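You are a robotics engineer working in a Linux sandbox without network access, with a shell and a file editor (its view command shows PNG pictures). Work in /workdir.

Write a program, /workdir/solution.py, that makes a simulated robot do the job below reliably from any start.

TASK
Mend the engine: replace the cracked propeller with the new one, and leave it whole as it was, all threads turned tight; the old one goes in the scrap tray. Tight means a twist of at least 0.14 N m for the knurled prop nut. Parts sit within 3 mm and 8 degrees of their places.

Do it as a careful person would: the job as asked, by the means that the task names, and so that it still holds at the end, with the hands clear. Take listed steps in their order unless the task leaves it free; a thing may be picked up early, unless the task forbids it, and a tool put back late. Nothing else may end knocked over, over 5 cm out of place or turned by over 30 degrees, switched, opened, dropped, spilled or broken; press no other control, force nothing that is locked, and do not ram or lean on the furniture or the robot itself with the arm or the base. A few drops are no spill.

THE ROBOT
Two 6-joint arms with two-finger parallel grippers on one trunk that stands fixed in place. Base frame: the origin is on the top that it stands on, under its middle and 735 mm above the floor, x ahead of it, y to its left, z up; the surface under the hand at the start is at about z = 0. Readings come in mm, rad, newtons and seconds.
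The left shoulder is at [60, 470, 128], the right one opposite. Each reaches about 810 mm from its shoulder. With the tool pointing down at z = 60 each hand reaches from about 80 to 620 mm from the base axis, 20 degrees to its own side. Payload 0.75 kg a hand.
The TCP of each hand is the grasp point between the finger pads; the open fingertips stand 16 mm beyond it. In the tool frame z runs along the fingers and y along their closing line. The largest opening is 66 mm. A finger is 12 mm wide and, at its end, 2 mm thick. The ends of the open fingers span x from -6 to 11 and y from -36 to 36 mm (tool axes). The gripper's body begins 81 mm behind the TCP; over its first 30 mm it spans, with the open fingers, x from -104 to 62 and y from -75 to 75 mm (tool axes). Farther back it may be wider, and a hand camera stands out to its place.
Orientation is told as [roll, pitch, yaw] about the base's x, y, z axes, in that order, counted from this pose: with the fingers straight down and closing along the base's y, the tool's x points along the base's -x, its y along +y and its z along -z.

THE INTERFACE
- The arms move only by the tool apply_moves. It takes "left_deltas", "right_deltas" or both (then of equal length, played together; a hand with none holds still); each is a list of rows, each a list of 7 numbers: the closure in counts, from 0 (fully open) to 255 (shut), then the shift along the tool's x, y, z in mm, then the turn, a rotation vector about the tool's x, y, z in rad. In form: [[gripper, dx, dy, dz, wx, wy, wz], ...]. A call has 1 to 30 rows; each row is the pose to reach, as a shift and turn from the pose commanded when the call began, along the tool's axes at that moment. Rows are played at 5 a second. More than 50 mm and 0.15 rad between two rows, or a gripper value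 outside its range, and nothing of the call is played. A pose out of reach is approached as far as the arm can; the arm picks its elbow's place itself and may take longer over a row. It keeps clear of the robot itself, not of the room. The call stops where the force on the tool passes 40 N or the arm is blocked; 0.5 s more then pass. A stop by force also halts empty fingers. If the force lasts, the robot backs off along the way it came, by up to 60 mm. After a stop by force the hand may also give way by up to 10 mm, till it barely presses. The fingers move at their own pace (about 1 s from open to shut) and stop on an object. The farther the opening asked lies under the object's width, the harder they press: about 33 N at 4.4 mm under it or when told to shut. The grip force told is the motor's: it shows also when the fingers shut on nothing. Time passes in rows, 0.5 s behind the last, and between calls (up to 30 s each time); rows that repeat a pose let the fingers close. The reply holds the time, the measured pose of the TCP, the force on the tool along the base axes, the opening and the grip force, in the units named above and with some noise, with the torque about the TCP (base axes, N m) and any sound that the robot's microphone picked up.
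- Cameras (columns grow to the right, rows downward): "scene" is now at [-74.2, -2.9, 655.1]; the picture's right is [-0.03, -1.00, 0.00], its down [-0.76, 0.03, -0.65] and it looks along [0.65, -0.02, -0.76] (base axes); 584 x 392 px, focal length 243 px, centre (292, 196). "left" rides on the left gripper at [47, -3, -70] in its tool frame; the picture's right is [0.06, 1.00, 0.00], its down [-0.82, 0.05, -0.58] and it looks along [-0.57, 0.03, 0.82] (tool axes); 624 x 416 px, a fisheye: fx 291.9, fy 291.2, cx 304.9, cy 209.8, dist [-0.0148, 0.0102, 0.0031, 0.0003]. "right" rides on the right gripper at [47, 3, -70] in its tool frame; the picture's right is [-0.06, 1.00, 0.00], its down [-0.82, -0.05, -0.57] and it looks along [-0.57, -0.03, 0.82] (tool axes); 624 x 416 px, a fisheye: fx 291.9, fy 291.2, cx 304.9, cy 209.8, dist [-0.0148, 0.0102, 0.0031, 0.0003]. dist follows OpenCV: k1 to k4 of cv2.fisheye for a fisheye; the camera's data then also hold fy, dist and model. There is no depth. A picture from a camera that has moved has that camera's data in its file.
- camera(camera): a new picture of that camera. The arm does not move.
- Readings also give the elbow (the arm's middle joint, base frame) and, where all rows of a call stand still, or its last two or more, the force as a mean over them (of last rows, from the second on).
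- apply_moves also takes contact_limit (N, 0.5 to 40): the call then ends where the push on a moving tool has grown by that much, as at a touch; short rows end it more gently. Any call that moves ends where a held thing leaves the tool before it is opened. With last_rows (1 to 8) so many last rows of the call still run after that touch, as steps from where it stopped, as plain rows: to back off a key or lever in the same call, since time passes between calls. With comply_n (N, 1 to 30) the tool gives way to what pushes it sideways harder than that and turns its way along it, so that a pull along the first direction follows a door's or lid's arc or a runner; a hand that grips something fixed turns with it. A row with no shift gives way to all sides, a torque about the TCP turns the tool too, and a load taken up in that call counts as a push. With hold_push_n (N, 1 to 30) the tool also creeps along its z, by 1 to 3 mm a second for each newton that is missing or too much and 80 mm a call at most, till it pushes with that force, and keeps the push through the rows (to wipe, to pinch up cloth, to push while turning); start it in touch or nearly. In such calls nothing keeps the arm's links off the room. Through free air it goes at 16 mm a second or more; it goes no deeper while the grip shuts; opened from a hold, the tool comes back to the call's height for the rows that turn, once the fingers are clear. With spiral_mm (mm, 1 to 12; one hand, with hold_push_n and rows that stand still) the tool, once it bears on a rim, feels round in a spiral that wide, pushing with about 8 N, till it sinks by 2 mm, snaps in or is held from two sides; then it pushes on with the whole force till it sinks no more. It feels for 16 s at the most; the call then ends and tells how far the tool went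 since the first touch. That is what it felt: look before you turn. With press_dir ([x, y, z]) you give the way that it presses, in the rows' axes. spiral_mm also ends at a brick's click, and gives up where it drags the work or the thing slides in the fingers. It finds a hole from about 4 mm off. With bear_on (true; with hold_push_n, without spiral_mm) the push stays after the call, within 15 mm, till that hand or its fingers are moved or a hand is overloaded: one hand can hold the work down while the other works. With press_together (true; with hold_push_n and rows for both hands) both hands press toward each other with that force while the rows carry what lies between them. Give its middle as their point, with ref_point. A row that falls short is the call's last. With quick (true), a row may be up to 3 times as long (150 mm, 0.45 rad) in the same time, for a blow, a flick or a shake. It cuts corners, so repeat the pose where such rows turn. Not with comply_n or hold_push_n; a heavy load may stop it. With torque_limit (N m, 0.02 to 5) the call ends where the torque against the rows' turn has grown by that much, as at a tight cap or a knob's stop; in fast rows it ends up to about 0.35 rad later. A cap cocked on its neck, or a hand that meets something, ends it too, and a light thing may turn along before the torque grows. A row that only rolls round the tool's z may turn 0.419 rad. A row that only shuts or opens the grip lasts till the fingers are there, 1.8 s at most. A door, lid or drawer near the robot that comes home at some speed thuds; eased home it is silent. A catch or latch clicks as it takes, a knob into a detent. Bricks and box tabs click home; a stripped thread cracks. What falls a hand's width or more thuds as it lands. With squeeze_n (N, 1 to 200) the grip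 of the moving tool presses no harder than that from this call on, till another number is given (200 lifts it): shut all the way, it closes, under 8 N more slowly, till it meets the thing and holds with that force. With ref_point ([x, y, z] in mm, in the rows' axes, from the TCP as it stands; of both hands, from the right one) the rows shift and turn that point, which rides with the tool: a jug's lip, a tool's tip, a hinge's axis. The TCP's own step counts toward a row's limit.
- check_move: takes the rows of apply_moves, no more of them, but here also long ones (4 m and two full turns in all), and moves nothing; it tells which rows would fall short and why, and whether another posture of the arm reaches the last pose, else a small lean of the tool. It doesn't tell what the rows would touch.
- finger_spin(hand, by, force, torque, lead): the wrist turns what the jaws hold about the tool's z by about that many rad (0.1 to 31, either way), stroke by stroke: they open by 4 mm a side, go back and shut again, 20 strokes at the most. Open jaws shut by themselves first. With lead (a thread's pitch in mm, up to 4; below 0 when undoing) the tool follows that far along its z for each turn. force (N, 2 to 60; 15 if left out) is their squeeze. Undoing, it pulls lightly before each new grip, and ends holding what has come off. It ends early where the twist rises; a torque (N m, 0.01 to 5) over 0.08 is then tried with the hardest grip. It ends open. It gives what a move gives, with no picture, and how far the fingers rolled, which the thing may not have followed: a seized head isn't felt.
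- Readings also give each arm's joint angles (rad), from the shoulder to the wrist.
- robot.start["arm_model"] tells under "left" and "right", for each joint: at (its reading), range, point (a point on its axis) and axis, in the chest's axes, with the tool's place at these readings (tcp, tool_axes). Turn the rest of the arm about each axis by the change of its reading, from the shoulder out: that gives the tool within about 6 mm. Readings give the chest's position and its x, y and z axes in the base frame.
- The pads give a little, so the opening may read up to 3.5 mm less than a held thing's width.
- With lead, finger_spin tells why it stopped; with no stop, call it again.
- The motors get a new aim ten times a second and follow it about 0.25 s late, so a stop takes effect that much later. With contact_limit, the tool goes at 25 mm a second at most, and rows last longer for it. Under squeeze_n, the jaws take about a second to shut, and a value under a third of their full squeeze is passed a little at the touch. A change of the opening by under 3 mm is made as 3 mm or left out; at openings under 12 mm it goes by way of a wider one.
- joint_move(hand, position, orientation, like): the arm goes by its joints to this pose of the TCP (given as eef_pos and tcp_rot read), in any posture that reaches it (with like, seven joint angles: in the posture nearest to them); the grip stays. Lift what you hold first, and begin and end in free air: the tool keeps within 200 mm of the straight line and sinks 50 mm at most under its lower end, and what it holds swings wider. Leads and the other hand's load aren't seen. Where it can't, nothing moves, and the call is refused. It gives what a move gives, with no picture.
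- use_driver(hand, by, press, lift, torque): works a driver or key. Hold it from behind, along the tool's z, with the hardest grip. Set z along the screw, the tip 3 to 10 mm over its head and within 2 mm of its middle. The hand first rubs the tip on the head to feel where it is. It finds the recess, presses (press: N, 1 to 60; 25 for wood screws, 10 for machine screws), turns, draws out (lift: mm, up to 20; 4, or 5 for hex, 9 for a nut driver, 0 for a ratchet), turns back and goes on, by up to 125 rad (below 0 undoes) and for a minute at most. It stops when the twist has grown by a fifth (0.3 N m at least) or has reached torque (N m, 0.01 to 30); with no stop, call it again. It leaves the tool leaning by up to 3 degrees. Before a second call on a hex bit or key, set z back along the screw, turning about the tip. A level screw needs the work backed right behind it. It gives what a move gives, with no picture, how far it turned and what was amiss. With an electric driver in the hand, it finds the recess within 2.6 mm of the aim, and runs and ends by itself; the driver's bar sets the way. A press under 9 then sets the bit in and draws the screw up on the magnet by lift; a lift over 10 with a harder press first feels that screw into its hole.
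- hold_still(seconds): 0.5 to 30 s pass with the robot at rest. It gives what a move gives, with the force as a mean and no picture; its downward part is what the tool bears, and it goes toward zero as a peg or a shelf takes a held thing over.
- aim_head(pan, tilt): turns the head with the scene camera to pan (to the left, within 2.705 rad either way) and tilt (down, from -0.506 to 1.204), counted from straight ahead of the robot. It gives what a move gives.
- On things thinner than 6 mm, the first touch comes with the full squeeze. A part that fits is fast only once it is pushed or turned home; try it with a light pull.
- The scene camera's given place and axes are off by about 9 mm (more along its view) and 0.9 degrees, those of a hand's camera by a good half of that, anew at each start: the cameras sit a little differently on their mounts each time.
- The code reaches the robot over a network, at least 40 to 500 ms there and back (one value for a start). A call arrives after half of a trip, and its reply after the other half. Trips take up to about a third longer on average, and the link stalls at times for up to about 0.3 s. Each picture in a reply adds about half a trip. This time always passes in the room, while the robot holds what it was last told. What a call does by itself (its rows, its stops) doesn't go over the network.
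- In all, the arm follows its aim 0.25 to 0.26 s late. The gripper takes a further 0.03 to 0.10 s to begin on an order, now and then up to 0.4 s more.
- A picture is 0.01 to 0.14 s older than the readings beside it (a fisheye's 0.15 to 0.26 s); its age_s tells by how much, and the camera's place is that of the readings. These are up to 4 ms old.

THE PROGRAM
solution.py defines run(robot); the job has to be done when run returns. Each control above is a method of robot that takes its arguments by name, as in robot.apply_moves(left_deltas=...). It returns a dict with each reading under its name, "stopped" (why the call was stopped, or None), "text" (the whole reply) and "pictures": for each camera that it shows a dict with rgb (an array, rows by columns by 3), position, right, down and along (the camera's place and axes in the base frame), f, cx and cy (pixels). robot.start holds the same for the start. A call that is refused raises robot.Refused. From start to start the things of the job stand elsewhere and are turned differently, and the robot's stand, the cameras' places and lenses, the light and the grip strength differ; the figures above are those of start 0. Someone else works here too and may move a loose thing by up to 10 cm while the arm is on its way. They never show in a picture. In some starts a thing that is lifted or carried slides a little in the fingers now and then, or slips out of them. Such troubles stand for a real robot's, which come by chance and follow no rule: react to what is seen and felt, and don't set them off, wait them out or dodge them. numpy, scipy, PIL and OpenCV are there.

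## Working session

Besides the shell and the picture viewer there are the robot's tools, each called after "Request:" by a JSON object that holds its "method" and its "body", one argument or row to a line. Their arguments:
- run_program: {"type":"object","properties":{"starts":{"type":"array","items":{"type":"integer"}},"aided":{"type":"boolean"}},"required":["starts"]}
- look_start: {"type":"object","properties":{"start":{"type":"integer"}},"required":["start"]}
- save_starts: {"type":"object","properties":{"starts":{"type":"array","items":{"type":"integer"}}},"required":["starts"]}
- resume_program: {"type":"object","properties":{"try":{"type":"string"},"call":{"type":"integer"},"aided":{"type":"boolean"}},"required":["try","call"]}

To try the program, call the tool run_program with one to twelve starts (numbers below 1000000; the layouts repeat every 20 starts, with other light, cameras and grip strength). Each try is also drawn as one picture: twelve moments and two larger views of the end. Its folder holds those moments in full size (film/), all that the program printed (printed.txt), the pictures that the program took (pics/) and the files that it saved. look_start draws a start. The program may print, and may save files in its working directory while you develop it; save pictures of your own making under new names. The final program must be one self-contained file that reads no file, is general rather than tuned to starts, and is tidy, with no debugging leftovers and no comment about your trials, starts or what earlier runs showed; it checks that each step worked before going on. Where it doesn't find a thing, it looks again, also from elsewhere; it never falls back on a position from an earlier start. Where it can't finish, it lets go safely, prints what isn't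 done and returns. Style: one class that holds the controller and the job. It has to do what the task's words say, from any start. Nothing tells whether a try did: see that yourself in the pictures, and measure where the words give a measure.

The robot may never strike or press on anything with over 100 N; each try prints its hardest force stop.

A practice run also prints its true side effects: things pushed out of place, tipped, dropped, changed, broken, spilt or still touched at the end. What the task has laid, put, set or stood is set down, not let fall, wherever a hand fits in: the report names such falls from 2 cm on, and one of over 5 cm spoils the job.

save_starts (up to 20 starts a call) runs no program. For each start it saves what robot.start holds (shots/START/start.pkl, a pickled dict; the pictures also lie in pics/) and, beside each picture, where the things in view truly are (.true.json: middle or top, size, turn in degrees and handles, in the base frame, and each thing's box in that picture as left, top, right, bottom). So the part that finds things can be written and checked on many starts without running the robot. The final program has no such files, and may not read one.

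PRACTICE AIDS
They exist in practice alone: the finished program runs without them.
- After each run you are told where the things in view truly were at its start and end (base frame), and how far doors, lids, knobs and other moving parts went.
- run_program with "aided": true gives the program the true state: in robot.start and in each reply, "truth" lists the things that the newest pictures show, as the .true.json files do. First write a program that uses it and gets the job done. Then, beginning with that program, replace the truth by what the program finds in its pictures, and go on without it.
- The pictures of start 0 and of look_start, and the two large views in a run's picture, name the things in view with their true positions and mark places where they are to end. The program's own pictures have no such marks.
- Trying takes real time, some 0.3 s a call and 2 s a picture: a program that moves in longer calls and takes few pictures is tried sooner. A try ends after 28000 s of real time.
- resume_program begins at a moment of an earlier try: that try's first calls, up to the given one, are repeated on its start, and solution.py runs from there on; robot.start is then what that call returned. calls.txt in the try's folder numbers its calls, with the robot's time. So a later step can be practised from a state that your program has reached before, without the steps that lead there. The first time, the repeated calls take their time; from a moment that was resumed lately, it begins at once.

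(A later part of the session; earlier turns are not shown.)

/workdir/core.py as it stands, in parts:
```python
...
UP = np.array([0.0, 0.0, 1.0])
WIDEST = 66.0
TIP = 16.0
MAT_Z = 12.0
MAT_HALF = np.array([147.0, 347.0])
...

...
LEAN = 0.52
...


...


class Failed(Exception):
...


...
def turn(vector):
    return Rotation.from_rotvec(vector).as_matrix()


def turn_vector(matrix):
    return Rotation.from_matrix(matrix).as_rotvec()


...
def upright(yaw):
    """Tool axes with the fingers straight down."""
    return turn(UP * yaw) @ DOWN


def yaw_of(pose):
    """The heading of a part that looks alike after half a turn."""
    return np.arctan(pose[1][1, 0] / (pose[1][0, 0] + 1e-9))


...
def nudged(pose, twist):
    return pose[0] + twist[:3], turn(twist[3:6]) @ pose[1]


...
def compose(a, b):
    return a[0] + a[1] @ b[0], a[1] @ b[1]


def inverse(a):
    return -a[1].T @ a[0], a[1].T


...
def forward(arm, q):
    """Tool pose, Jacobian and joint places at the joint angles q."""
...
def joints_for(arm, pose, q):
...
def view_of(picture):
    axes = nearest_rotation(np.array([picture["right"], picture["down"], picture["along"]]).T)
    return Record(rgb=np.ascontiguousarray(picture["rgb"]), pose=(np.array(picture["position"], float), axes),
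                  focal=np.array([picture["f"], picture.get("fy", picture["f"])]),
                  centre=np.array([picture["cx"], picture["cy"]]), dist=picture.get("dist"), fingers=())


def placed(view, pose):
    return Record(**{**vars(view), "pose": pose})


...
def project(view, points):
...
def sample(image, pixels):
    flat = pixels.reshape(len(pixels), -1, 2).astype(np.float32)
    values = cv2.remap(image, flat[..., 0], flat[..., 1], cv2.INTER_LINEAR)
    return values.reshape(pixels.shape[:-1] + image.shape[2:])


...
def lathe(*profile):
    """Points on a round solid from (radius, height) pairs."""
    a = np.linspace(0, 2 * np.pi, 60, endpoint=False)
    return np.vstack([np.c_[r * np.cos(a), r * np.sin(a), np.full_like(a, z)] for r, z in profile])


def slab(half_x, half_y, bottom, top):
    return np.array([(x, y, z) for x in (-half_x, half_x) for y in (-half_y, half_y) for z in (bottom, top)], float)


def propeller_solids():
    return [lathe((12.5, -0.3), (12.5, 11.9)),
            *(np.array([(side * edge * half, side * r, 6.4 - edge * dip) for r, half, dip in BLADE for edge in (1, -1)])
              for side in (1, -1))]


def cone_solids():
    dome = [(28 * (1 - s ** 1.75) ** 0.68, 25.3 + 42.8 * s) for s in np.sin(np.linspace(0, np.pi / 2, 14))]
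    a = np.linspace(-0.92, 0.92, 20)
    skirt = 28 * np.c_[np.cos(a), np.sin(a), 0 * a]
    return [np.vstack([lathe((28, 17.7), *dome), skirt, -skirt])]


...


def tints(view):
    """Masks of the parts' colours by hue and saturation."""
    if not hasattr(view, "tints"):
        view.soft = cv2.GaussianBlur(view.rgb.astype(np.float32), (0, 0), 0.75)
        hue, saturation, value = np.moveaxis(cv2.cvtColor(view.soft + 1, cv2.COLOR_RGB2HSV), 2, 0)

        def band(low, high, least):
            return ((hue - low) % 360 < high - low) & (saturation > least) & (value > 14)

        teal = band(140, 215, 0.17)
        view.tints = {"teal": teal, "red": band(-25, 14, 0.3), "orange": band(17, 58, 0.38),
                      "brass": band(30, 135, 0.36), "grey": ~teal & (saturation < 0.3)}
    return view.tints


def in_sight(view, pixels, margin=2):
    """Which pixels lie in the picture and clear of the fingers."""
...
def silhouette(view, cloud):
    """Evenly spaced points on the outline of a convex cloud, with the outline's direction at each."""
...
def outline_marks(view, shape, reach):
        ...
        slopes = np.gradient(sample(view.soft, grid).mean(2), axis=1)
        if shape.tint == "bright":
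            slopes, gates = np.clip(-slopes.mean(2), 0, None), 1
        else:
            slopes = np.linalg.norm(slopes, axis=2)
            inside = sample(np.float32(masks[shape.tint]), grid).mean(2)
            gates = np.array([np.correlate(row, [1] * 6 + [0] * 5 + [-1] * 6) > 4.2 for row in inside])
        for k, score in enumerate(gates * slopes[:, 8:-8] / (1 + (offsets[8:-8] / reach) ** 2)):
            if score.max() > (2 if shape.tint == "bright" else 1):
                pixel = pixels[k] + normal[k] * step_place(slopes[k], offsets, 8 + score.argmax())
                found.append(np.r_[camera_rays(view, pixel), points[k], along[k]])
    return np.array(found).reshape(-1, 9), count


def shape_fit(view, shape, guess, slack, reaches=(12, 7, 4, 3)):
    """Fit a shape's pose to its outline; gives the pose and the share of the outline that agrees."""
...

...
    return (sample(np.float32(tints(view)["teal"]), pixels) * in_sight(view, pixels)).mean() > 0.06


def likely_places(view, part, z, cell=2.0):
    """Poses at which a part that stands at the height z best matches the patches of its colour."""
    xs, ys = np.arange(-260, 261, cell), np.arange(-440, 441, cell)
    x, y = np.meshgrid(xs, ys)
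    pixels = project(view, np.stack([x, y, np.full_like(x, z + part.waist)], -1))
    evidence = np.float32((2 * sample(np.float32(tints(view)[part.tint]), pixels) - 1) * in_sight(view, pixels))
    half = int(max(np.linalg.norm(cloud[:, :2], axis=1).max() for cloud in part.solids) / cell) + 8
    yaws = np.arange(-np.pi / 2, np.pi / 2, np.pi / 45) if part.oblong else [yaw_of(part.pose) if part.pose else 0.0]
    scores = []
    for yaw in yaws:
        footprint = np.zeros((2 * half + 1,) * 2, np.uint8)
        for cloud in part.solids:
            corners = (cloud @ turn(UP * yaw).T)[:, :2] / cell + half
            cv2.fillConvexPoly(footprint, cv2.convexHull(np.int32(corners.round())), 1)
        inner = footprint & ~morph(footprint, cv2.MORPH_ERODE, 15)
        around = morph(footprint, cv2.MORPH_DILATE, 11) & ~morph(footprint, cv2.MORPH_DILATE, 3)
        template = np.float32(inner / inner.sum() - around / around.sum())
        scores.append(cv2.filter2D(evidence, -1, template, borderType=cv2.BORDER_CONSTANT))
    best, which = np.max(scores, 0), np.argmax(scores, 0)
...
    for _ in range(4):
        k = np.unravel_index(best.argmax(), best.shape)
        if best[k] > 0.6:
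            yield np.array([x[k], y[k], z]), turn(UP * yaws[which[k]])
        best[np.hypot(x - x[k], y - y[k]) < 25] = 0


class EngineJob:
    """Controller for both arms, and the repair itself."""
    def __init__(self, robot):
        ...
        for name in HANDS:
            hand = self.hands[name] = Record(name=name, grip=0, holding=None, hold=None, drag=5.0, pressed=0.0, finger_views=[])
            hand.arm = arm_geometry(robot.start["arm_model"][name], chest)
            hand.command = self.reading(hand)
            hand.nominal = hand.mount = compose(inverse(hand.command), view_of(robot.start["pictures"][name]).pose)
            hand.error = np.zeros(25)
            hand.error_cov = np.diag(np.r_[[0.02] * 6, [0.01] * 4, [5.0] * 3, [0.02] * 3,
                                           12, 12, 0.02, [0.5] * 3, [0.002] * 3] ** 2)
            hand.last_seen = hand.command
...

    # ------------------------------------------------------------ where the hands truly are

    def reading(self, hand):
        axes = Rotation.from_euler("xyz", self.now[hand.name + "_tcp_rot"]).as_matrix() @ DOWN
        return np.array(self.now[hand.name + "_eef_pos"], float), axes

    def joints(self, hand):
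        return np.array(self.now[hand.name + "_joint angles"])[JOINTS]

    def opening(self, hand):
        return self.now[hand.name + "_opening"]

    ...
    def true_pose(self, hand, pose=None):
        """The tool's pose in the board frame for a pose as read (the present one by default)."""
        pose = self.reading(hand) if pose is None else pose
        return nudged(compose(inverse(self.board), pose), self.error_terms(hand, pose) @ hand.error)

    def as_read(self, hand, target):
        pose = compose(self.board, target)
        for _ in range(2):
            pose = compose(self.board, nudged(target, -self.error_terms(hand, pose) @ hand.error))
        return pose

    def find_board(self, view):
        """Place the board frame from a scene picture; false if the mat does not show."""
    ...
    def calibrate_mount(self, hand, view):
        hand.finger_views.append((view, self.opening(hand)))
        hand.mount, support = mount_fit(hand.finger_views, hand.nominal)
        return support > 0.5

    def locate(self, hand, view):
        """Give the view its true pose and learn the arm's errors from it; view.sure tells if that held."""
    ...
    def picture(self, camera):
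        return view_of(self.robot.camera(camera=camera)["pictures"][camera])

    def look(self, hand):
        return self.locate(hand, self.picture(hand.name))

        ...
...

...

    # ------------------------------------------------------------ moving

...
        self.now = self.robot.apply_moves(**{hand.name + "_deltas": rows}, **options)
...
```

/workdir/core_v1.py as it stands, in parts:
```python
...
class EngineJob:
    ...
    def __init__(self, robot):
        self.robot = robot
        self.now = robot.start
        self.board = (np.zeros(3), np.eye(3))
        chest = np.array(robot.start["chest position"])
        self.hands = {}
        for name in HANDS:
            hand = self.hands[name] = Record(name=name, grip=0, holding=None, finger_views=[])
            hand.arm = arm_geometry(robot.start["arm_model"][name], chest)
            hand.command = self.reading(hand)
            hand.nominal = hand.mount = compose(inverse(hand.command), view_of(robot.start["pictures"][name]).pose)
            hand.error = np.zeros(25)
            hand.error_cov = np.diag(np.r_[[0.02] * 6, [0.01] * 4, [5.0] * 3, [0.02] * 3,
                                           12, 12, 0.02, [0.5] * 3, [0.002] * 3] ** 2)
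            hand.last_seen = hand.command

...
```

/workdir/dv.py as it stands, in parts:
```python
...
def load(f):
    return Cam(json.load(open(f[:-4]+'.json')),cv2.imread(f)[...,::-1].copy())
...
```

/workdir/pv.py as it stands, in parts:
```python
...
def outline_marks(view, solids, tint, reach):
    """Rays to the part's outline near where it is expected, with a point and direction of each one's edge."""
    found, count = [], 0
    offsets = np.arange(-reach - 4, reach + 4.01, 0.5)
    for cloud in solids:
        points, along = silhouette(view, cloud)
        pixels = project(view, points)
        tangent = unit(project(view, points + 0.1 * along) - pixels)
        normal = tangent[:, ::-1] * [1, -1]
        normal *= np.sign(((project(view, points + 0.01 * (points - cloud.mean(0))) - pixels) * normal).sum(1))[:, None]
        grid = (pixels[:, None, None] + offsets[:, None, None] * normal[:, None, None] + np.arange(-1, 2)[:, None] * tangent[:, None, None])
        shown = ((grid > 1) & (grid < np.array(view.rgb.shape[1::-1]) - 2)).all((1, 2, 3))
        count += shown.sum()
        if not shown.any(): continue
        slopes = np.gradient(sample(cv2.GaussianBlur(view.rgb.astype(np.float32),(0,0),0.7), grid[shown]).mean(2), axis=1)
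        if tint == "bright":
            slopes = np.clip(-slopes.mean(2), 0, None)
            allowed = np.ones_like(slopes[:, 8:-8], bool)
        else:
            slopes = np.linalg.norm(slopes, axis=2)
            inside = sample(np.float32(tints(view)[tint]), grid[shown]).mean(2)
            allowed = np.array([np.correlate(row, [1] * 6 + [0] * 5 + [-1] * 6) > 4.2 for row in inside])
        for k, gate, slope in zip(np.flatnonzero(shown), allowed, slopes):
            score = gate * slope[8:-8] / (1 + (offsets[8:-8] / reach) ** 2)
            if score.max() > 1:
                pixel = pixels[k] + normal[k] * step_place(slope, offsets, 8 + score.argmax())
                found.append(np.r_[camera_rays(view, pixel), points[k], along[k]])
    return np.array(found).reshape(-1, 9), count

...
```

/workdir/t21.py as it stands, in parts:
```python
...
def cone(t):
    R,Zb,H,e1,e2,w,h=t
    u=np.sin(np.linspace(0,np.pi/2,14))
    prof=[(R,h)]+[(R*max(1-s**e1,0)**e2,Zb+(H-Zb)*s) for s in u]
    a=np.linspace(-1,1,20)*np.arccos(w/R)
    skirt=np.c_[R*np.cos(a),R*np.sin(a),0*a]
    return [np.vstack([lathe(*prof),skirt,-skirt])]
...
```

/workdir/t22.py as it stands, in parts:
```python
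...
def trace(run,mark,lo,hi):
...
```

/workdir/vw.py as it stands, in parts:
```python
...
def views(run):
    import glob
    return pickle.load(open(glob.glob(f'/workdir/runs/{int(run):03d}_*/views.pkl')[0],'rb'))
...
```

View /tmp/m.png

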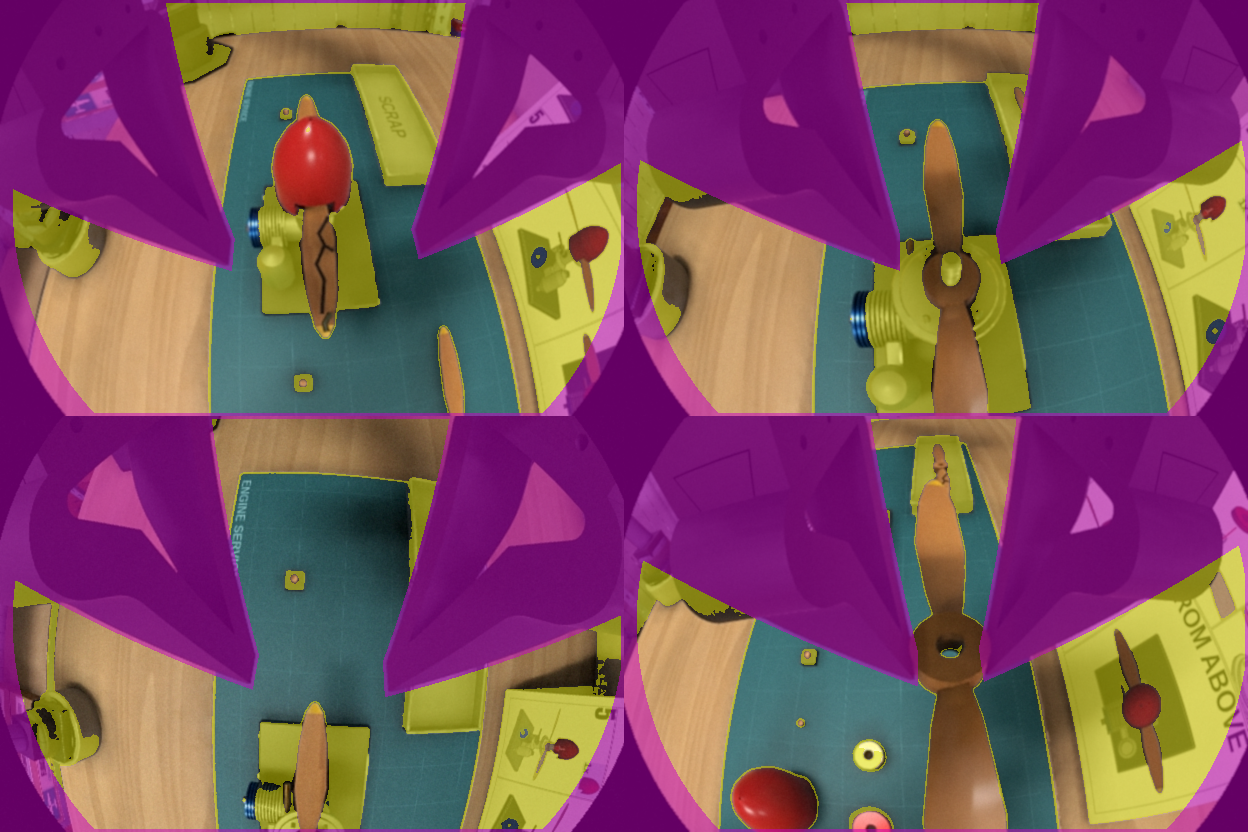

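```bash
cd /workdir
python - <<'E'
s=open('core.py').read()
s=s.replace('''    best, which = np.max(scores, 0), np.argmax(scores, 0)
''','''    best, which = np.max(scores, 0), np.argmax(scores, 0)
    best[(np.abs(x) > MAT_HALF[0] - 8) | (np.abs(y) > MAT_HALF[1] - 8)] = 0
''')
s=s.replace('''def likely_places(''','''def covers_mat(view, shape, pose):
    """Whether bare mat shows where the shape would be."""
    view = placed(view, compose(inverse(pose), view.pose))
    middle = shape.solids[0].mean(0)
    pixels = project(view, middle + 0.85 * (silhouette(view, shape.solids[0])[0] - middle))
    return (sample(np.float32(tints(view)["teal"]), pixels)[:, None] * in_sight(view, pixels)[:, None]).mean() > 0.06


def likely_places(''').replace('''(sample(np.float32(tints(view)["teal"]), pixels)[:, None] * in_sight(view, pixels)[:, None]).mean()''','''(sample(np.float32(tints(view)["teal"]), pixels) * in_sight(view, pixels)).mean()''')
s=s.replace("if score.max() > 1:","if score.max() > (2 if shape.tint == \"bright\" else 1):")
s=s.replace('''class Failed(Exception):
    pass
''','''# Heights above the table, and the way the hands work over the engine.
SHAFT_TOP = 142.0
PILOT_Z = 134.0
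TRAY_FLOOR = 16.0
PEG_Z = 20.0
TRANSIT_Z = 200.0
LEAN = 0.52
PITCH = 1.25
STROKE = 1.25 * np.pi
TIGHT = 0.23


class Setback(Exception):
    """A trouble after which the step can be tried again."""


class Failed(Exception):
    """A trouble that ends the job."""
''')
s=s.replace('''def tints(view):''','''def make_part(name, solids, tint, waist, oblong=False, floor=MAT_Z, **more):
    return Record(name=name, solids=solids, tint=tint, waist=waist, oblong=oblong, floor=floor,
                  pose=None, mounted=False, **more)


def tints(view):''')
s=s.replace('''            hand.last_seen = hand.command

''','''            hand.last_seen = hand.command
        self.left, self.right = self.hands.values()
        self.overview = None
        self.stand = make_part("engine", [slab(54.4, 74.4, 8, 11)], "grey", 11, True)
        self.tray = make_part("scrap tray", [slab(42, 136, 0, 23)], "grey", 20, True)
        self.backplate = make_part("backplate", [lathe((27.9, -1.5), (27.9, 0.1))], "bright", 0, seat=106.0)
        self.cone = make_part("spinner cone", cone_solids(), "red", 25, seat=106.0,
                              width=56.0, height=68.0, wide=66.0, grasp=(2.0, 10.5))
        self.nut = make_part("prop nut", [lathe((11.45, 0.7), (11.45, 12.4))], "brass", 10, seat=126.0,
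                             width=23.0, height=13.0, wide=35.0, grasp=(0.0, 8.0))
        self.washer = make_part("washer", [lathe((14.25, 0), (14.25, 5))], "red", 5, seat=121.0,
                                width=29.0, height=5.0, wide=41.0, grasp=(3.0, 3.5))
        self.old, self.new = (make_part(age + " propeller", propeller_solids(), "orange", 7, True, PEG_Z, seat=109.0,
                                        width=25.0, height=12.0, wide=39.0, grasp=(3.0, 7.0))
                              for age in ("cracked", "new"))
        for part in (self.cone, self.nut, self.washer, self.old):
            part.mounted = True

''')
s=s.replace("Record(name=name, grip=0, holding=None, finger_views=[])","Record(name=name, grip=0, holding=None, hold=None, drag=5.0, finger_views=[])")
i=s.index('    # ------------------------------------------------------------ moving')
open('core_head.py','w').write(s[:i])
E
cat > job_a.py <<'E'
    # ------------------------------------------------------------ where the things are

    def on_shaft(self, z):
        return np.r_[self.stand.pose[0][:2], z], turn(UP * yaw_of(self.stand.pose))

    def see_engine(self, view):
        """Place the engine by its base plate, and its shaft by the cone or the backplate."""
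        crown = self.cone if self.cone.mounted else self.backplate

        def settle_on(guess):
            pose, support = shape_fit(view, crown, (np.r_[guess[0][:2], crown.seat], guess[1]),
                                      [2, 2, 0, 0, 0, 0], (7, 4, 3, 2.5))
            centred = np.r_[pose[0][:2], MAT_Z], guess[1]
            plate, agreed = shape_fit(view, self.stand, centred, [0.7, 0.7, 0, 0, 0, 0.06])
            if support < 0.33 or agreed < 0.12 or covers_mat(view, self.stand, plate):
                return False
            self.stand.pose = centred[0], (plate if agreed > 0.3 else guess)[1]
            return True

        if self.stand.pose and settle_on(self.stand.pose):
            return True
        return any(settle_on(shape_fit(view, self.stand, guess, [8, 8, 0, 0, 0, 0.08])[0])
                   for guess in likely_places(view, self.stand, MAT_Z))

    def see_mounted(self, part, view, z):
        """Measure a part on the shaft at about the height z."""
        fits = [shape_fit(view, part, nudged(self.on_shaft(z), np.r_[0, 0, 0, 0, 0, yaw]),
                          [0.6, 0.6, 4, 0, 0, 0.1 * part.oblong])
                for yaw in ((0, 0.15, -0.15) if part.oblong else (0,))]
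        pose, support = max(fits, key=lambda fit: fit[1])
        if support < 0.35 or np.linalg.norm(pose[0][:2] - self.stand.pose[0][:2]) > 2.5:
            return False
        part.pose = pose
        return True

    def see_loose(self, part, view):
        """Measure a thing on the mat, near its last place or anywhere else."""
        def fit(guess):
            pose, support = shape_fit(view, part, guess, [8, 8, 4 * (part.floor > MAT_Z), 0, 0, 0.08 * part.oblong])
            wrong = covers_mat(view, part, pose) if part is self.tray else part is self.new and self.in_tray(pose)
            return pose, 0 if wrong else support

        enough = 0.25 if part is self.tray else 0.5
        pose, support = fit(part.pose) if part.pose else (None, 0)
        if support < enough:
            pose, support = max(map(fit, likely_places(view, part, part.floor)), key=lambda f: f[1], default=(None, 0))
            enough = max(enough, 0.4)
        if support >= enough:
            part.pose = pose
        return support >= enough

    def see(self, part, view):
        if not view.sure:
            return False
        if part is self.stand:
            return self.see_engine(view)
        if part.mounted:
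            return self.see_engine(view) and self.see_mounted(part, view, part.pose[0][2] if part.pose else part.seat)
        return self.see_loose(part, view)

    def see_held(self, hand, view):
        """Measure how the held part sits between the fingers."""
        near = Record(**{**vars(view), "pose": hand.mount, "fingers": ()})
        best = (hand.hold, 0.0)
        for x, z in ((0, 0), (5, 4), (-5, 4), (5, -5), (-5, -5), (0, 10)):
            guess = nudged(hand.hold, np.r_[x, -hand.hold[0][1] * 0.5, z, 0, 0, 0])
            fit = shape_fit(near, hand.holding, guess, [6, 1, 6, 0.015, 0.06, 0.03], (24, 14, 8, 4, 3))
            best = max(best, fit, key=lambda f: f[1])
            if best[1] > 0.5:
                break
        if best[1] < 0.3:
            raise Setback("cannot make out the %s in the fingers" % hand.holding.name)
        hand.hold = best[0]

    def in_tray(self, pose):
        return bool(self.tray.pose) and (np.abs(compose(inverse(self.tray.pose), pose)[0][:2]) < (40, 130)).all()

    def lookouts(self, hand, part):
        """Tool poses from which to look for a thing: over its last place first, then over the whole mat."""
        side = 1 if hand is self.left else -1
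        known = self.stand.pose if part.mounted else part.pose
        if known:
            yield np.r_[known[0][:2] + [0, 45 * side], TRANSIT_Z + 20], self.working_axes(hand)
        for x, y, yaw in ((-30, 130, np.pi / 2), (60, 200, np.pi / 2), (-70, 260, np.pi / 2),
                          (-40, 100, 0), (-40, 250, 0)):
            yield np.array([x, y * side, TRANSIT_Z + 45]), upright(yaw)

    def find(self, hand, part):
        """Look for a thing from where the hand is, then from elsewhere."""
        if self.see(part, self.look(hand)):
            return
        for place, axes in self.lookouts(hand, part):
            self.travel(hand, place, axes)
            if self.see(part, self.look(hand)):
                return
        raise Failed("the %s is not to be seen" % part.name)

    def free_spot(self, part):
        """A bare place on the mat, near the engine, where the right hand can put a part down and fetch it."""
        view = self.overview
        spots = np.array([(x, y, MAT_Z) for x in range(-100, 101, 10) for y in range(-310, -60, 10)], float)
        pixels = project(view, spots[:, None] + np.vstack([lathe((r, 0)) for r in range(4, int(part.width / 2) + 22, 6)]))
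        bare = (sample(np.float32(tints(view)["teal"]), pixels) * in_sight(view, pixels)).mean(1) > 0.995
        for other in (self.cone, self.nut, self.washer):
            if other is not part and not other.mounted and other.pose:
                bare &= np.linalg.norm(spots - other.pose[0], axis=1) > (part.width + other.width) / 2 + 34
        for spot in sorted(spots[bare], key=lambda spot: np.linalg.norm(spot - self.stand.pose[0])):
            tool = spot + UP * TIP, self.working_axes(self.right)
            if self.clears_engine(tool) and self.reaches(self.right, tool):
                return spot
        raise Failed("there is no free place for the %s" % part.name)

    def clears_engine(self, tool):
        """Whether the gripper's body and fingers stay off the engine and its blades."""
        engine = np.vstack([lathe((80, 10), (80, 50), (70, 90), (30, 130), (0, 160)),
                            np.linspace([0, -114, 108], [0, 114, 108], 20)])
        points = (engine @ self.stand.pose[1].T + self.stand.pose[0] - tool[0]) @ tool[1]
        body = ((points > [-118, -88, -250]) & (points < [76, 88, -66])).all(1)
        return not (body | (np.abs(points) < [30, 50, 90]).all(1)).any()

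    def reaches(self, hand, tool):
        pose = self.as_read(hand, tool)
        q = joints_for(hand.arm, pose, self.joints(hand))
        within = ((q >= hand.arm.range[:, 0]) & (q <= hand.arm.range[:, 1])).all()
        return within and np.linalg.norm(forward(hand.arm, q)[0][0] - pose[0]) < 1

E
cat > job_b.py <<'E'
    # ------------------------------------------------------------ moving

    def send(self, hand, rows, **options):
        """Play rows of shifts and turns; gives why the call was stopped, or None."""
        rows = [[hand.grip, *map(float, row)] for row in rows]
        self.now = self.robot.apply_moves(**{hand.name + "_deltas": rows}, **options)
        stopped, last = self.now["stopped"], np.array(rows[-1][1:])
        hand.command = self.reading(hand) if stopped else compose(hand.command, (last[:3], turn(last[3:])))
        if hand.holding and self.opening(hand) < hand.holding.width - 10:
            part, hand.holding = hand.holding, None
            part.pose = None
            raise Setback("the %s slipped out of the fingers" % part.name)
        return stopped

    def play(self, hand, goal, step=30.0):
        """Move the command along a straight line to a pose as read."""
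        while True:
            shift = hand.command[1].T @ (goal[0] - hand.command[0])
            spin = turn_vector(hand.command[1].T @ goal[1])
            count = int(max(1, np.ceil(np.linalg.norm(shift) / step), np.ceil(np.linalg.norm(spin) / 0.13)))
            shares = np.arange(1, min(count, 29) + 1) / count
            stopped = self.send(hand, np.r_[shares, shares[-1]][:, None] * np.r_[shift, spin])
            if stopped:
                raise Setback("the %s arm was stopped: %s" % (hand.name, stopped))
            if count <= 29:
                return

    def move(self, hand, place, axes):
        self.play(hand, self.as_read(hand, (np.array(place, float), axes)), 20.0 if hand.holding else 30.0)

    def nudge(self, hand, shift, spin=(0, 0, 0)):
        """Shift and turn the command by a little, along the board's axes."""
        self.play(hand, nudged(hand.command, np.r_[self.board[1] @ shift, self.board[1] @ spin]), 4.0)

    def roll(self, hand, angle, pace=0.4, **options):
        """Roll the hand about its own axis, clockwise as seen from behind."""
        count = int(np.ceil(abs(angle) / pace))
        return self.send(hand, [[0, 0, 0, 0, 0, angle * min(i / count, 1)] for i in range(1, count + 2)], **options)

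    def set_grip(self, hand, opening):
        hand.grip = int(round(255 * (1 - opening / WIDEST)))
        self.send(hand, np.zeros((4, 6)))
        return self.opening(hand)

    def working_axes(self, hand, yaw=0.0):
        """Tool axes that close across blades at this yaw; the left hand leans to reach the shaft."""
        return turn(UP * yaw) @ turn([-LEAN * (hand is self.left), 0, 0]) @ upright(np.pi / 2)

    def travel(self, hand, place, axes):
        """Go to a tool pose by a way above the engine."""
        here, now_axes = self.true_pose(hand)
        if np.linalg.norm(here[:2] - place[:2]) > 25 or np.linalg.norm(turn_vector(axes @ now_axes.T)) > 0.2:
            if here[2] < TRANSIT_Z - 20:
                self.move(hand, np.r_[here[:2], TRANSIT_Z], now_axes)
            self.move(hand, np.r_[place[:2], max(place[2], TRANSIT_Z)], axes)
            if place[2] >= TRANSIT_Z:
                return
        self.move(hand, place, axes)

    def point_of(self, hand, point):
        place, axes = self.true_pose(hand)
        return place + axes @ point

    def steer(self, hand, point, goal, axes, rise, gain=0.5):
        """One step of the command: up or down by rise, and toward the goal's vertical and the wanted axes."""
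        spin = turn_vector(axes @ self.true_pose(hand)[1].T)
        self.nudge(hand, np.r_[gain * (goal - self.point_of(hand, point))[:2], rise],
                   0.5 * spin * (np.linalg.norm(spin) > 0.012))

    def lower(self, hand, point, goal, axes, touch=None, push=3.0):
        """Lower a point of the tool to the goal in corrected steps; false if it came to rest on something.

        The joints' friction shows as a force too, so a rest counts only from the height touch down.
        """
        touch = goal[2] + 4 if touch is None else touch
        free, ahead = [], 0.0
        for _ in range(70):
            z = self.point_of(hand, point)[2]
            if z < goal[2] + 1:
                return True
            stride = np.clip(0.25 * (z - max(touch, goal[2])), 2, 7)
            self.steer(hand, point, goal, axes, -stride)
            sunk, force = z - self.point_of(hand, point)[2], self.now[hand.name + "_force"][2]
            if sunk > 0.6 * stride:
                free.append(force)
                hand.drag, ahead = np.median(free[-5:]) if len(free) > 2 else hand.drag, 0.0
                continue
            ahead += stride
            if force > hand.drag + (push if z - sunk < touch + 1.5 else 14) and ahead > 3:
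                hand.pressed = ahead
                return False
        raise Setback("the %s hand does not get down" % hand.name)

    def lift(self, hand, point, z):
        """Raise a point of the tool straight up to the height z in corrected steps."""
        goal, axes = self.point_of(hand, point), self.true_pose(hand)[1]
        for _ in range(40):
            if self.point_of(hand, point)[2] > z:
                return
            self.steer(hand, point, goal, axes, 5.0)
        raise Setback("the %s hand does not get up" % hand.name)

    def ease_off(self, hand):
        """Take back the part of the command that only pressed."""
        if hand.pressed > 2:
            self.nudge(hand, UP * (hand.pressed - 2))
        hand.pressed = 0.0

E
cat > job_c.py <<'E'
    # ------------------------------------------------------------ taking and putting

    def grip_for(self, hand, part):
        """The tool's axes for taking a part, and where the part's foot then lies in the tool frame."""
        axes = self.working_axes(hand, yaw_of(part.pose))
        side, height = part.grasp
        if not part.mounted and not part.oblong:
            height = max(height, 5.5)
        return axes, np.array([side, 0, 11.0]) - axes.T @ (UP * height)

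    def take(self, hand, part):
        """Find a part, grip it and lift it clear."""
        self.set_grip(hand, part.wide)
        if part.mounted and self.stand.pose:
            part.pose = self.on_shaft(part.pose[0][2] if part.pose else part.seat)
        if not part.pose:
            self.find(hand, part)
        for _ in range(4):
            expected = part.pose[0]
            axes, foot = self.grip_for(hand, part)
            hover = expected - axes @ foot + UP * (part.height + 35)
            self.travel(hand, np.r_[hover[:2], min(hover[2], TRANSIT_Z)], axes)
            self.find(hand, part)
            if np.linalg.norm((self.point_of(hand, foot) - part.pose[0])[:2]) < 8:
                break
        else:
            raise Setback("cannot get over the %s" % part.name)
        axes, foot = self.grip_for(hand, part)
        self.lower(hand, foot, part.pose[0], axes)
        if self.point_of(hand, foot)[2] > part.pose[0][2] + 4:
            raise Setback("the fingers do not get round the %s" % part.name)
        self.ease_off(hand)
        if not -6 < self.set_grip(hand, 0) - part.width < 1.5:
            self.set_grip(hand, part.wide)
            raise Setback("the fingers missed the %s" % part.name)
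        hand.holding, hand.hold = part, compose(inverse(self.true_pose(hand)), part.pose)
        was_mounted, part.mounted = part.mounted, False
        self.lift(hand, hand.hold[0], SHAFT_TOP + 6 if was_mounted else part.pose[0][2] + 14)

    def carry(self, hand, pose, height):
        """Bring the held part over a pose, look how it sits in the fingers, and give the view."""
        place, axes = compose(pose, inverse(hand.hold))
        self.travel(hand, np.r_[place[:2], min(place[2] + height, TRANSIT_Z)], axes)
        view = self.look(hand)
        self.see_held(hand, view)
        return view

    def lower_held(self, hand, pose, **options):
        return self.lower(hand, hand.hold[0], pose[0], pose[1] @ hand.hold[1].T, **options)

    def held_pose(self, hand):
        return compose(self.true_pose(hand), hand.hold)

    def level_at(self, hand, place, yaw):
        """The level pose at a place, with this yaw or its opposite, that the held part is nearest to."""
        now = self.held_pose(hand)[1]
        return np.array(place, float), max((turn(UP * (yaw + half)) for half in (0, np.pi)), key=lambda r: np.trace(r.T @ now))

    def release(self, hand, gap=10.0):
        """Open the fingers round the held part and draw them up clear of it."""
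        part = hand.holding
        self.ease_off(hand)
        part.pose, hand.holding = self.held_pose(hand), None
        self.set_grip(hand, min(WIDEST, part.width + gap))
        self.lift(hand, UP * TIP, part.pose[0][2] + part.height + 6)

    def set_down(self, hand, pose):
        """Lower the held part until it rests at a pose."""
        self.lower_held(hand, (pose[0] - UP * 3, pose[1]), touch=pose[0][2] + 4)
        if self.held_pose(hand)[0][2] > pose[0][2] + 8:
            raise Setback("something is in the way of the %s" % hand.holding.name)

    def park(self, hand, part):
        pose = self.level_at(hand, self.free_spot(part), yaw_of(self.held_pose(hand)))
        self.carry(hand, pose, 40)
        self.set_down(hand, pose)
        self.release(hand)
        part.pose = np.r_[part.pose[0][:2], MAT_Z], turn(UP * yaw_of(part.pose))
        self.find(hand, part)

    def scrap(self, hand, part):
        for _ in range(3):
            expected = self.tray.pose[0]
            self.carry(hand, self.level_at(hand, np.r_[expected[:2], TRAY_FLOOR], yaw_of(self.tray.pose)), 110)
            self.find(hand, self.tray)
            if np.linalg.norm(self.tray.pose[0] - expected) < 10:
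                break
        self.set_down(hand, self.level_at(hand, np.r_[self.tray.pose[0][:2], TRAY_FLOOR], yaw_of(self.tray.pose)))
        self.release(hand, 7)
        self.lift(hand, UP * TIP, 70)
        self.find(hand, part)
        if not self.in_tray(part.pose):
            raise Setback("the %s is not in the tray" % part.name)

    def aim_at_shaft(self, hand):
        """Look how the held part sits and where the shaft is; false if the engine is not right below."""
        view = self.look(hand)
        self.see_held(hand, view)
        return self.see(self.stand, view) and np.linalg.norm((self.held_pose(hand)[0] - self.stand.pose[0])[:2]) < 10

    def over_shaft(self, hand, z):
        return self.level_at(hand, np.r_[self.stand.pose[0][:2], z], yaw_of(self.stand.pose))

    def approach_shaft(self, hand):
        for _ in range(3):
            place, axes = compose(self.over_shaft(hand, SHAFT_TOP), inverse(hand.hold))
            self.travel(hand, np.r_[place[:2], TRANSIT_Z], axes)
            if self.aim_at_shaft(hand):
                return
            self.find(hand, self.stand)
        raise Setback("cannot get over the shaft")

    def feel_for_shaft(self, hand):
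        """Slide the held part, lightly pressed on the shaft's end, round and round until it sinks over it."""
        for radius, count in ((0, 3), (0.9, 6), (1.7, 10)):
            self.aim_at_shaft(hand)
            for angle in np.arange(count) * 2 * np.pi / count:
                place, axes = self.over_shaft(hand, SHAFT_TOP)
                self.steer(hand, hand.hold[0], place + turn(UP * angle) @ [radius, 0, 0], axes @ hand.hold[1].T,
                           -1.0 * (angle == 0), 0.8)
                if self.held_pose(hand)[0][2] < SHAFT_TOP - 2:
                    return

    def slip_on(self, hand, part):
        """Put the held part over the shaft and down on its seat."""
        seat = PILOT_Z if part is self.nut else part.seat
        self.approach_shaft(hand)
        self.lower_held(hand, self.over_shaft(hand, SHAFT_TOP + 9))
        if not self.aim_at_shaft(hand):
            raise Setback("lost sight of the shaft")
        for _ in range(3):
            self.lower_held(hand, self.over_shaft(hand, seat - 3), touch=SHAFT_TOP + 1)
            self.aim_at_shaft(hand)
            z = self.held_pose(hand)[0][2]
            if z < seat + 2.5:
                break
            self.feel_for_shaft(hand)
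        else:
            self.lift(hand, hand.hold[0], SHAFT_TOP + 8)
            self.park(hand, part)
            raise Setback("the %s does not go over the shaft" % part.name)
        self.release(hand, 11)
        part.mounted = True
        part.pose = self.on_shaft(seat)
        if part is not self.nut:
            self.lift(hand, UP * TIP, SHAFT_TOP + 5)
        self.check_seat(hand, part, seat)

    def check_seat(self, hand, part, seat):
        self.find(hand, part)
        if abs(part.pose[0][2] - seat) > 2.5:
            raise Setback("the %s is not down on its seat" % part.name)

    def snap_on(self, hand, part):
        """Put the held cone over the propeller and press it until it snaps onto the backplate."""
        self.approach_shaft(hand)
        self.lower_held(hand, self.over_shaft(hand, SHAFT_TOP))
        self.aim_at_shaft(hand)
        self.lower_held(hand, self.over_shaft(hand, part.seat - 3), touch=part.seat + 18)
        self.see_held(hand, self.look(hand))
        if self.held_pose(hand)[0][2] > part.seat + 6:
            self.lift(hand, hand.hold[0], SHAFT_TOP + 6)
            raise Setback("the cone does not go down over the blades")
        while "snap" not in self.now["text"] and hand.pressed < 60:
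            place, axes = self.over_shaft(hand, part.seat)
            self.steer(hand, hand.hold[0], place, axes @ hand.hold[1].T, -3.0, 0.3)
            hand.pressed += 3
            if self.now[hand.name + "_force"][2] > 34:
                break
        snapped = "snap" in self.now["text"]
        self.release(hand)
        part.mounted, part.pose = True, self.on_shaft(part.seat)
        self.check_seat(hand, part, part.seat)
        if not snapped:
            raise Setback("the cone did not snap on")

    def bring(self, hand, part, put):
        """Take a part and put it somewhere, again after a setback."""
        for _ in range(5):
            try:
                if hand.holding is not part:
                    self.take(hand, part)
                return put(hand, part)
            except Setback as trouble:
                print("Trying again:", trouble)
                self.draw_back(hand)
        raise Failed("gave up on the %s" % part.name)

    def draw_back(self, hand):
        hand.pressed = 0.0
        here, axes = self.true_pose(hand)
        self.move(hand, np.r_[here[:2], max(here[2], TRANSIT_Z)], axes)

    # ------------------------------------------------------------ the nut

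    def twist(self, hand):
        return self.now[hand.name + "_ft_torque"][2]

    def grip_nut(self, hand, yaw):
        """Roll the open hand to this yaw, centre it on the nut and shut it."""
        for _ in range(4):
            axes = self.true_pose(hand)[1]
            now = (np.arctan2(-axes[1, 0], -axes[0, 0]) + np.pi * 0.65) % (2 * np.pi) - np.pi * 0.65
            if abs(now - yaw) > 0.1:
                self.roll(hand, now - yaw)
            if not self.see(self.nut, self.look(hand)):
                self.look_at_nut(hand)
                continue
            if np.linalg.norm((self.true_pose(hand)[0] - self.stand.pose[0])[:2]) > 5:
                self.look_at_nut(hand)
                continue
            goal = self.on_shaft(self.nut.pose[0][2] + 20.5)[0]
            for _ in range(20):
                miss = goal - self.true_pose(hand)[0]
                if np.hypot(*miss[:2]) < 0.7 and abs(miss[2]) < 2.6:
                    break
                self.steer(hand, np.zeros(3), goal, upright(yaw), np.clip(0.4 * miss[2], -4, 4) * (abs(miss[2]) > 1.5))
            if -3.5 < self.set_grip(hand, 0) - self.nut.width < 1.5:
                return
            self.set_grip(hand, self.nut.wide)
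            self.lift(hand, UP * TIP, self.nut.pose[0][2] + 8)
        raise Failed("cannot grip the nut")

    def look_at_nut(self, hand):
        """Bring the open hand over the nut and measure it from there."""
        self.set_grip(hand, self.nut.wide)
        for _ in range(4):
            self.travel(hand, self.on_shaft(TRANSIT_Z - 10)[0], self.working_axes(hand))
            self.find(hand, self.nut)
            if np.linalg.norm((self.true_pose(hand)[0] - self.stand.pose[0])[:2]) < 8:
                self.lower(hand, np.zeros(3), self.on_shaft(self.nut.pose[0][2] + 24)[0], self.working_axes(hand))
                return
        raise Failed("cannot get over the nut")

    def unscrew(self):
        hand, turned = self.right, 0.0
        self.look_at_nut(hand)
        while turned < 2 * np.pi * (PILOT_Z - self.nut.seat + 0.5) / PITCH or self.nut.pose[0][2] < PILOT_Z - 1.5:
            if turned > 70:
                raise Failed("the nut does not come off")
            self.grip_nut(hand, np.pi / 2 - STROKE / 2)
            self.roll(hand, -STROKE)
            self.set_grip(hand, self.nut.wide)
            turned += STROKE
        self.roll(hand, STROKE / 2)

    def tighten(self):
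        hand, running = self.right, []
        for _ in range(20):
            self.grip_nut(hand, np.pi / 2 + STROKE / 2)
            nearly = self.nut.pose[0][2] < self.nut.seat + 2
            stopped = self.roll(hand, STROKE, 0.15 if nearly else 0.3, torque_limit=0.1)
            if not stopped:
                running.append(self.twist(hand))
            tight = (stopped or nearly) and self.draw_up(hand, np.median(running) if running else 0.05)
            self.set_grip(hand, self.nut.wide)
            if tight:
                self.lift(hand, UP * TIP, SHAFT_TOP + 5)
                self.travel(hand, self.on_shaft(TRANSIT_Z - 10)[0], self.working_axes(hand))
                self.check_seat(hand, self.nut, self.nut.seat)
                return
        raise Failed("the nut does not get tight")

    def draw_up(self, hand, friction):
        """Turn the gripped nut on in small steps while its twist grows; true once it is tight."""
        twists = []
        while len(twists) < 16:
            self.roll(hand, 0.05)
            twists.append(self.twist(hand) - friction)
            if len(twists) > 1 and np.mean(twists[-2:]) > TIGHT:
                return True
            if len(twists) > 2 and np.mean(twists[-3:]) < 0.04:
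                break
        return False

    # ------------------------------------------------------------ the job

    def rest(self, hand):
        """Take a hand to its own end of the board, clear of the other."""
        side = 1 if hand is self.left else -1
        self.travel(hand, np.array([-50, 280 * side, TRANSIT_Z + 40]), upright(np.pi / 2))

    def survey(self):
        """Find the board, calibrate both hands on it and find the things of the job."""
        pictures = self.robot.start["pictures"]
        found = self.find_board(view_of(pictures["scene"]))
        for pan, tilt in ((0, 0.85), (0, 1.1), (0.4, 0.9), (-0.4, 0.9), (0, 0.6)):
            if not found:
                self.now = self.robot.aim_head(pan=pan, tilt=tilt)
                found = self.find_board(self.picture("scene"))
        if not found:
            raise Failed("the board is not to be seen")
        for hand in (self.left, self.right):
            view = view_of(pictures[hand.name])
            for place, axes in self.lookouts(hand, self.tray):
                if self.calibrate_mount(hand, view) and self.locate(hand, view).sure:
                    break
                self.travel(hand, place, axes)
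                view = self.picture(hand.name)
            else:
                raise Failed("the %s camera cannot be calibrated" % hand.name)
        self.rest(self.left)
        self.travel(self.right, np.array([-10, -240, TRANSIT_Z + 30]), upright(np.pi / 2))
        self.overview = self.look(self.right)
        self.find(self.right, self.stand)

    def replace_propeller(self):
        self.rest(self.right)
        self.travel(self.left, np.array([60, 200, TRANSIT_Z + 20]), self.working_axes(self.left))
        self.find(self.left, self.tray)
        self.bring(self.left, self.old, self.scrap)
        self.rest(self.left)

    def steps(self):
        right = self.right
        return [("find the things", self.survey),
                ("take the spinner cone off", lambda: self.bring(right, self.cone, self.park)),
                ("unscrew the nut", self.unscrew),
                ("take the nut off", lambda: self.bring(right, self.nut, self.park)),
                ("take the washer off", lambda: self.bring(right, self.washer, self.park)),
                ("put the cracked propeller in the scrap tray", self.replace_propeller),
                ("put the new propeller on", lambda: self.bring(right, self.new, self.slip_on)),
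                ("put the washer on", lambda: self.bring(right, self.washer, self.slip_on)),
                ("put the nut on", lambda: self.bring(right, self.nut, self.slip_on)),
                ("tighten the nut", self.tighten),
                ("put the spinner cone on", lambda: self.bring(right, self.cone, self.snap_on)),
                ("take the hands away", lambda: self.rest(right))]

    def run(self):
        steps = self.steps()
        try:
            while steps:
                steps[0][1]()
                steps.pop(0)
            print("The engine is mended.")
        except (Failed, Setback, self.robot.Refused) as trouble:
            print("Stopped: %s. Not done: %s." % (trouble, "; ".join(title for title, _ in steps)))


def run(robot):
    EngineJob(robot).run()
E
sed -i 's/hold=None, drag=5.0, finger_views/hold=None, drag=5.0, pressed=0.0, finger_views/' core_head.py
cat core_head.py job_a.py job_b.py job_c.py > core.py; rm core_head.py job_?.py; python -c "import core"; wc -l core.py
```

```text
1228 core.py
```

```bash
cd /workdir; cp dev.py dev_v1.py; cat > dev.py <<'E'
import sys,pickle,os,time,traceback
sys.path.insert(0,'/workdir')
from core import *
import core
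np.set_printoptions(suppress=True,precision=1,linewidth=200)
OUT=[]
def say(*a): OUT.append(' '.join(str(x) for x in a))
def ps(p): return 'None' if p is None else '%s y%.1f'%(p[0],np.degrees(yaw_of(p)))
class Spy:
    def __init__(s,robot,n=0): s._r=robot; s.n=n; s.start=robot.start; s.Refused=robot.Refused; s.log=[]
    def __getattr__(s,k):
        f=getattr(s._r,k)
        def g(**a):
            o=f(**a); s.n+=1
            s.log.append((s.n,k,a,{x:y for x,y in o.items() if x!='pictures'}))
            extra=[l for l in o['text'].split('\n') if not l.startswith(('left','right','chest','head','clock'))]
            if k!='camera' and (extra or o['stopped']): say('  !! #%d'%s.n,o['stopped'],extra)
            return o
        return g
class Dev(EngineJob):
    def __init__(s,robot,resume=None):
        s.first=0
        if resume:
            s.__dict__.update(pickle.load(open('/workdir/runs/'+resume+'.pkl','rb'))); s.robot=Spy(robot,s.ncall)
        else: super().__init__(Spy(robot))
        s.views=[]
    def mark(s,name):
        s.ncall=s.robot.n
        pickle.dump({k:v for k,v in s.__dict__.items() if k not in('robot','views')},open(name+'.pkl','wb'))
    def steps(s):
        def wrap(i,t,f):
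            def g():
                s.first=i; s.now={k:v for k,v in s.now.items() if k!='pictures'}; s.mark('s%d'%i); say('== s%d #%d t%.0f'%(i,s.robot.n,s.now['clock']),t); f()
            return g
        return [(t,wrap(i,t,f)) for i,(t,f) in enumerate(super().steps())][s.first:]
    def locate(s,hand,view):
        v=super().locate(hand,view)
        s.views.append(Record(**{k:x for k,x in vars(v).items() if k not in('masks','mat_layers')},hand=hand.name,n=s.robot.n,now={k:x for k,x in s.now.items() if k!='pictures'},
            holding=hand.holding and hand.holding.name,hold=hand.hold,stand=s.stand.pose))
        say(f'  view{len(s.views)-1} #{s.robot.n} {hand.name[0]} sup{v.support} sur',v.surprise[:3],'tool',v.tool[0])
        return v
    def see(s,part,view):
        r=super().see(part,view); say('   see',part.name,r,ps(part.pose),'| stand '+ps(s.stand.pose) if part.mounted else ''); return r
    def see_held(s,hand,view):
        super().see_held(hand,view); p=s.held_pose(hand)
        say('   held',hand.hold[0],'world',ps(p),'tilt',np.degrees(p[1][:2,2]))
    def send(s,hand,rows,**o):
        try: return super().send(hand,rows,**o)
        finally:
            p=s.true_pose(hand); h=p[0]+p[1]@hand.hold[0] if hand.holding else p[0]
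            say('      #%d'%s.robot.n,hand.name[0],h,'cz%.0f'%(hand.command[0][2]-s.reading(hand)[0][2]),'Fz',s.now[hand.name+'_force'][2],'Tz',s.twist(hand),'op',s.opening(hand),o or '')
    def lower(s,*a,**k):
        r=super().lower(*a,**k); say('   lower',r,s.point_of(a[0],a[1]),'goal',a[2],'drag %.1f'%a[0].drag); return r
    def draw_back(s,hand):
        say('  SETBACK',sys.exc_info()[1]); super().draw_back(hand)
    def feel_for_shaft(s,hand):
        say('  FEEL'); super().feel_for_shaft(hand)
    def draw_up(s,hand,f):
        r=super().draw_up(hand,f); say('   draw_up',r,'friction',f); return r
    def go(s):
        t=time.time()
        try: s.run()
        except Exception: say(traceback.format_exc()); print(traceback.format_exc()[-600:])
        finally:
            say('== end #%d t%.0f real %.0f'%(s.robot.n,s.now['clock'],time.time()-t))
            open('dev.txt','w').write('\n'.join(OUT)+'\n'); OUT.clear()
            pickle.dump(s.views,open('views.pkl','wb')); pickle.dump(s.robot.log,open('log.pkl','wb'))
E
cat > drv.sh <<'E'
#!/bin/bash
# drv.sh [resume mark] : make solution.py a dev driver
if [ -n "$1" ]; then R=",'$1'"; fi
cat > /workdir/solution.py <<X
import sys; sys.path.insert(0,'/workdir')
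from dev import *
def run(robot):
    Dev(robot$R).go()
X
E
cat > pl.sh <<'E'
#!/bin/bash
# pl.sh RUN [step regex] [all]: compact dev log
d=$(ls -d /workdir/runs/$(printf %03d $1)_*)
awk -v s="^== s(${2:-[0-9]+}) " '/^== /{on=($0~s)||($0~/^== end/)} on' $d/dev.txt | if [ -n "$3" ]; then cat; else grep -v '^      #'; fi | sed 's/  */ /g; s/\[ /[/g; s/ \]/]/g' | cut -c1-150
E
chmod +x drv.sh pl.sh; ./drv.sh; df -h /workdir | tail -1
```

```text
/dev/vda        252G  2.0G   80G   3% /
```

Request:
{"method": "run_program", "body": {
  "starts": [0]
}}

```text
start 0: the program ran to its end; ended at 347 s after 244 calls; force stops 0; side effects: en washer is still touched; picture: runs/021_start0/film.png
truly, at the start (base frame, mm): engine stand middle [327.0, -10.0, 77.0], turned -89.0 degrees; new propeller middle [442.0, -229.0, 26.0], turned -89.0 degrees; spinner cone middle [329.0, -10.0, 140.0], turned -89.0 degrees; cracked propeller middle [329.0, -10.0, 115.0], turned -89.0 degrees; scrap tray top [457.0, 196.0, 16.0], turned -89.0 degrees; scrap tray middle [457.0, 196.0, 23.0], turned -89.0 degrees; teal project board middle [369.0, -10.0, 14.0], turned -89.0 degrees; engine leaflet middle [646.0, -109.0, 133.0], turned -90.0 degrees
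truly, at the end (base frame, mm): engine stand middle [327.0, -11.0, 77.0], turned -90.0 degrees; new propeller middle [442.0, -229.0, 26.0], turned -89.0 degrees; prop washer middle [329.0, -11.0, 152.0], turned -89.0 degrees; knurled prop nut middle [401.0, -280.0, 19.0], turned -136.0 degrees; spinner cone middle [332.0, -251.0, 46.0], turned -90.0 degrees; cracked propeller middle [329.0, -11.0, 115.0], turned -90.0 degrees; scrap tray top [457.0, 196.0, 16.0], turned -89.0 degrees; teal project board middle [369.0, -10.0, 14.0], turned -89.0 degrees; scrap tray middle [457.0, 196.0, 23.0], turned -89.0 degrees; engine leaflet middle [646.0, -109.0, 133.0], turned -90.0 degrees; drone prop middle [296.0, 709.0, 219.0], turned -7.0 degrees
Stopped: there is no free place for the washer. Not done: take the washer off; put the cracked propeller in the scrap tray; put the new propeller on; put the washer on; put the nut on; tighten the nut; put the spinner cone on; take the hands away.
```

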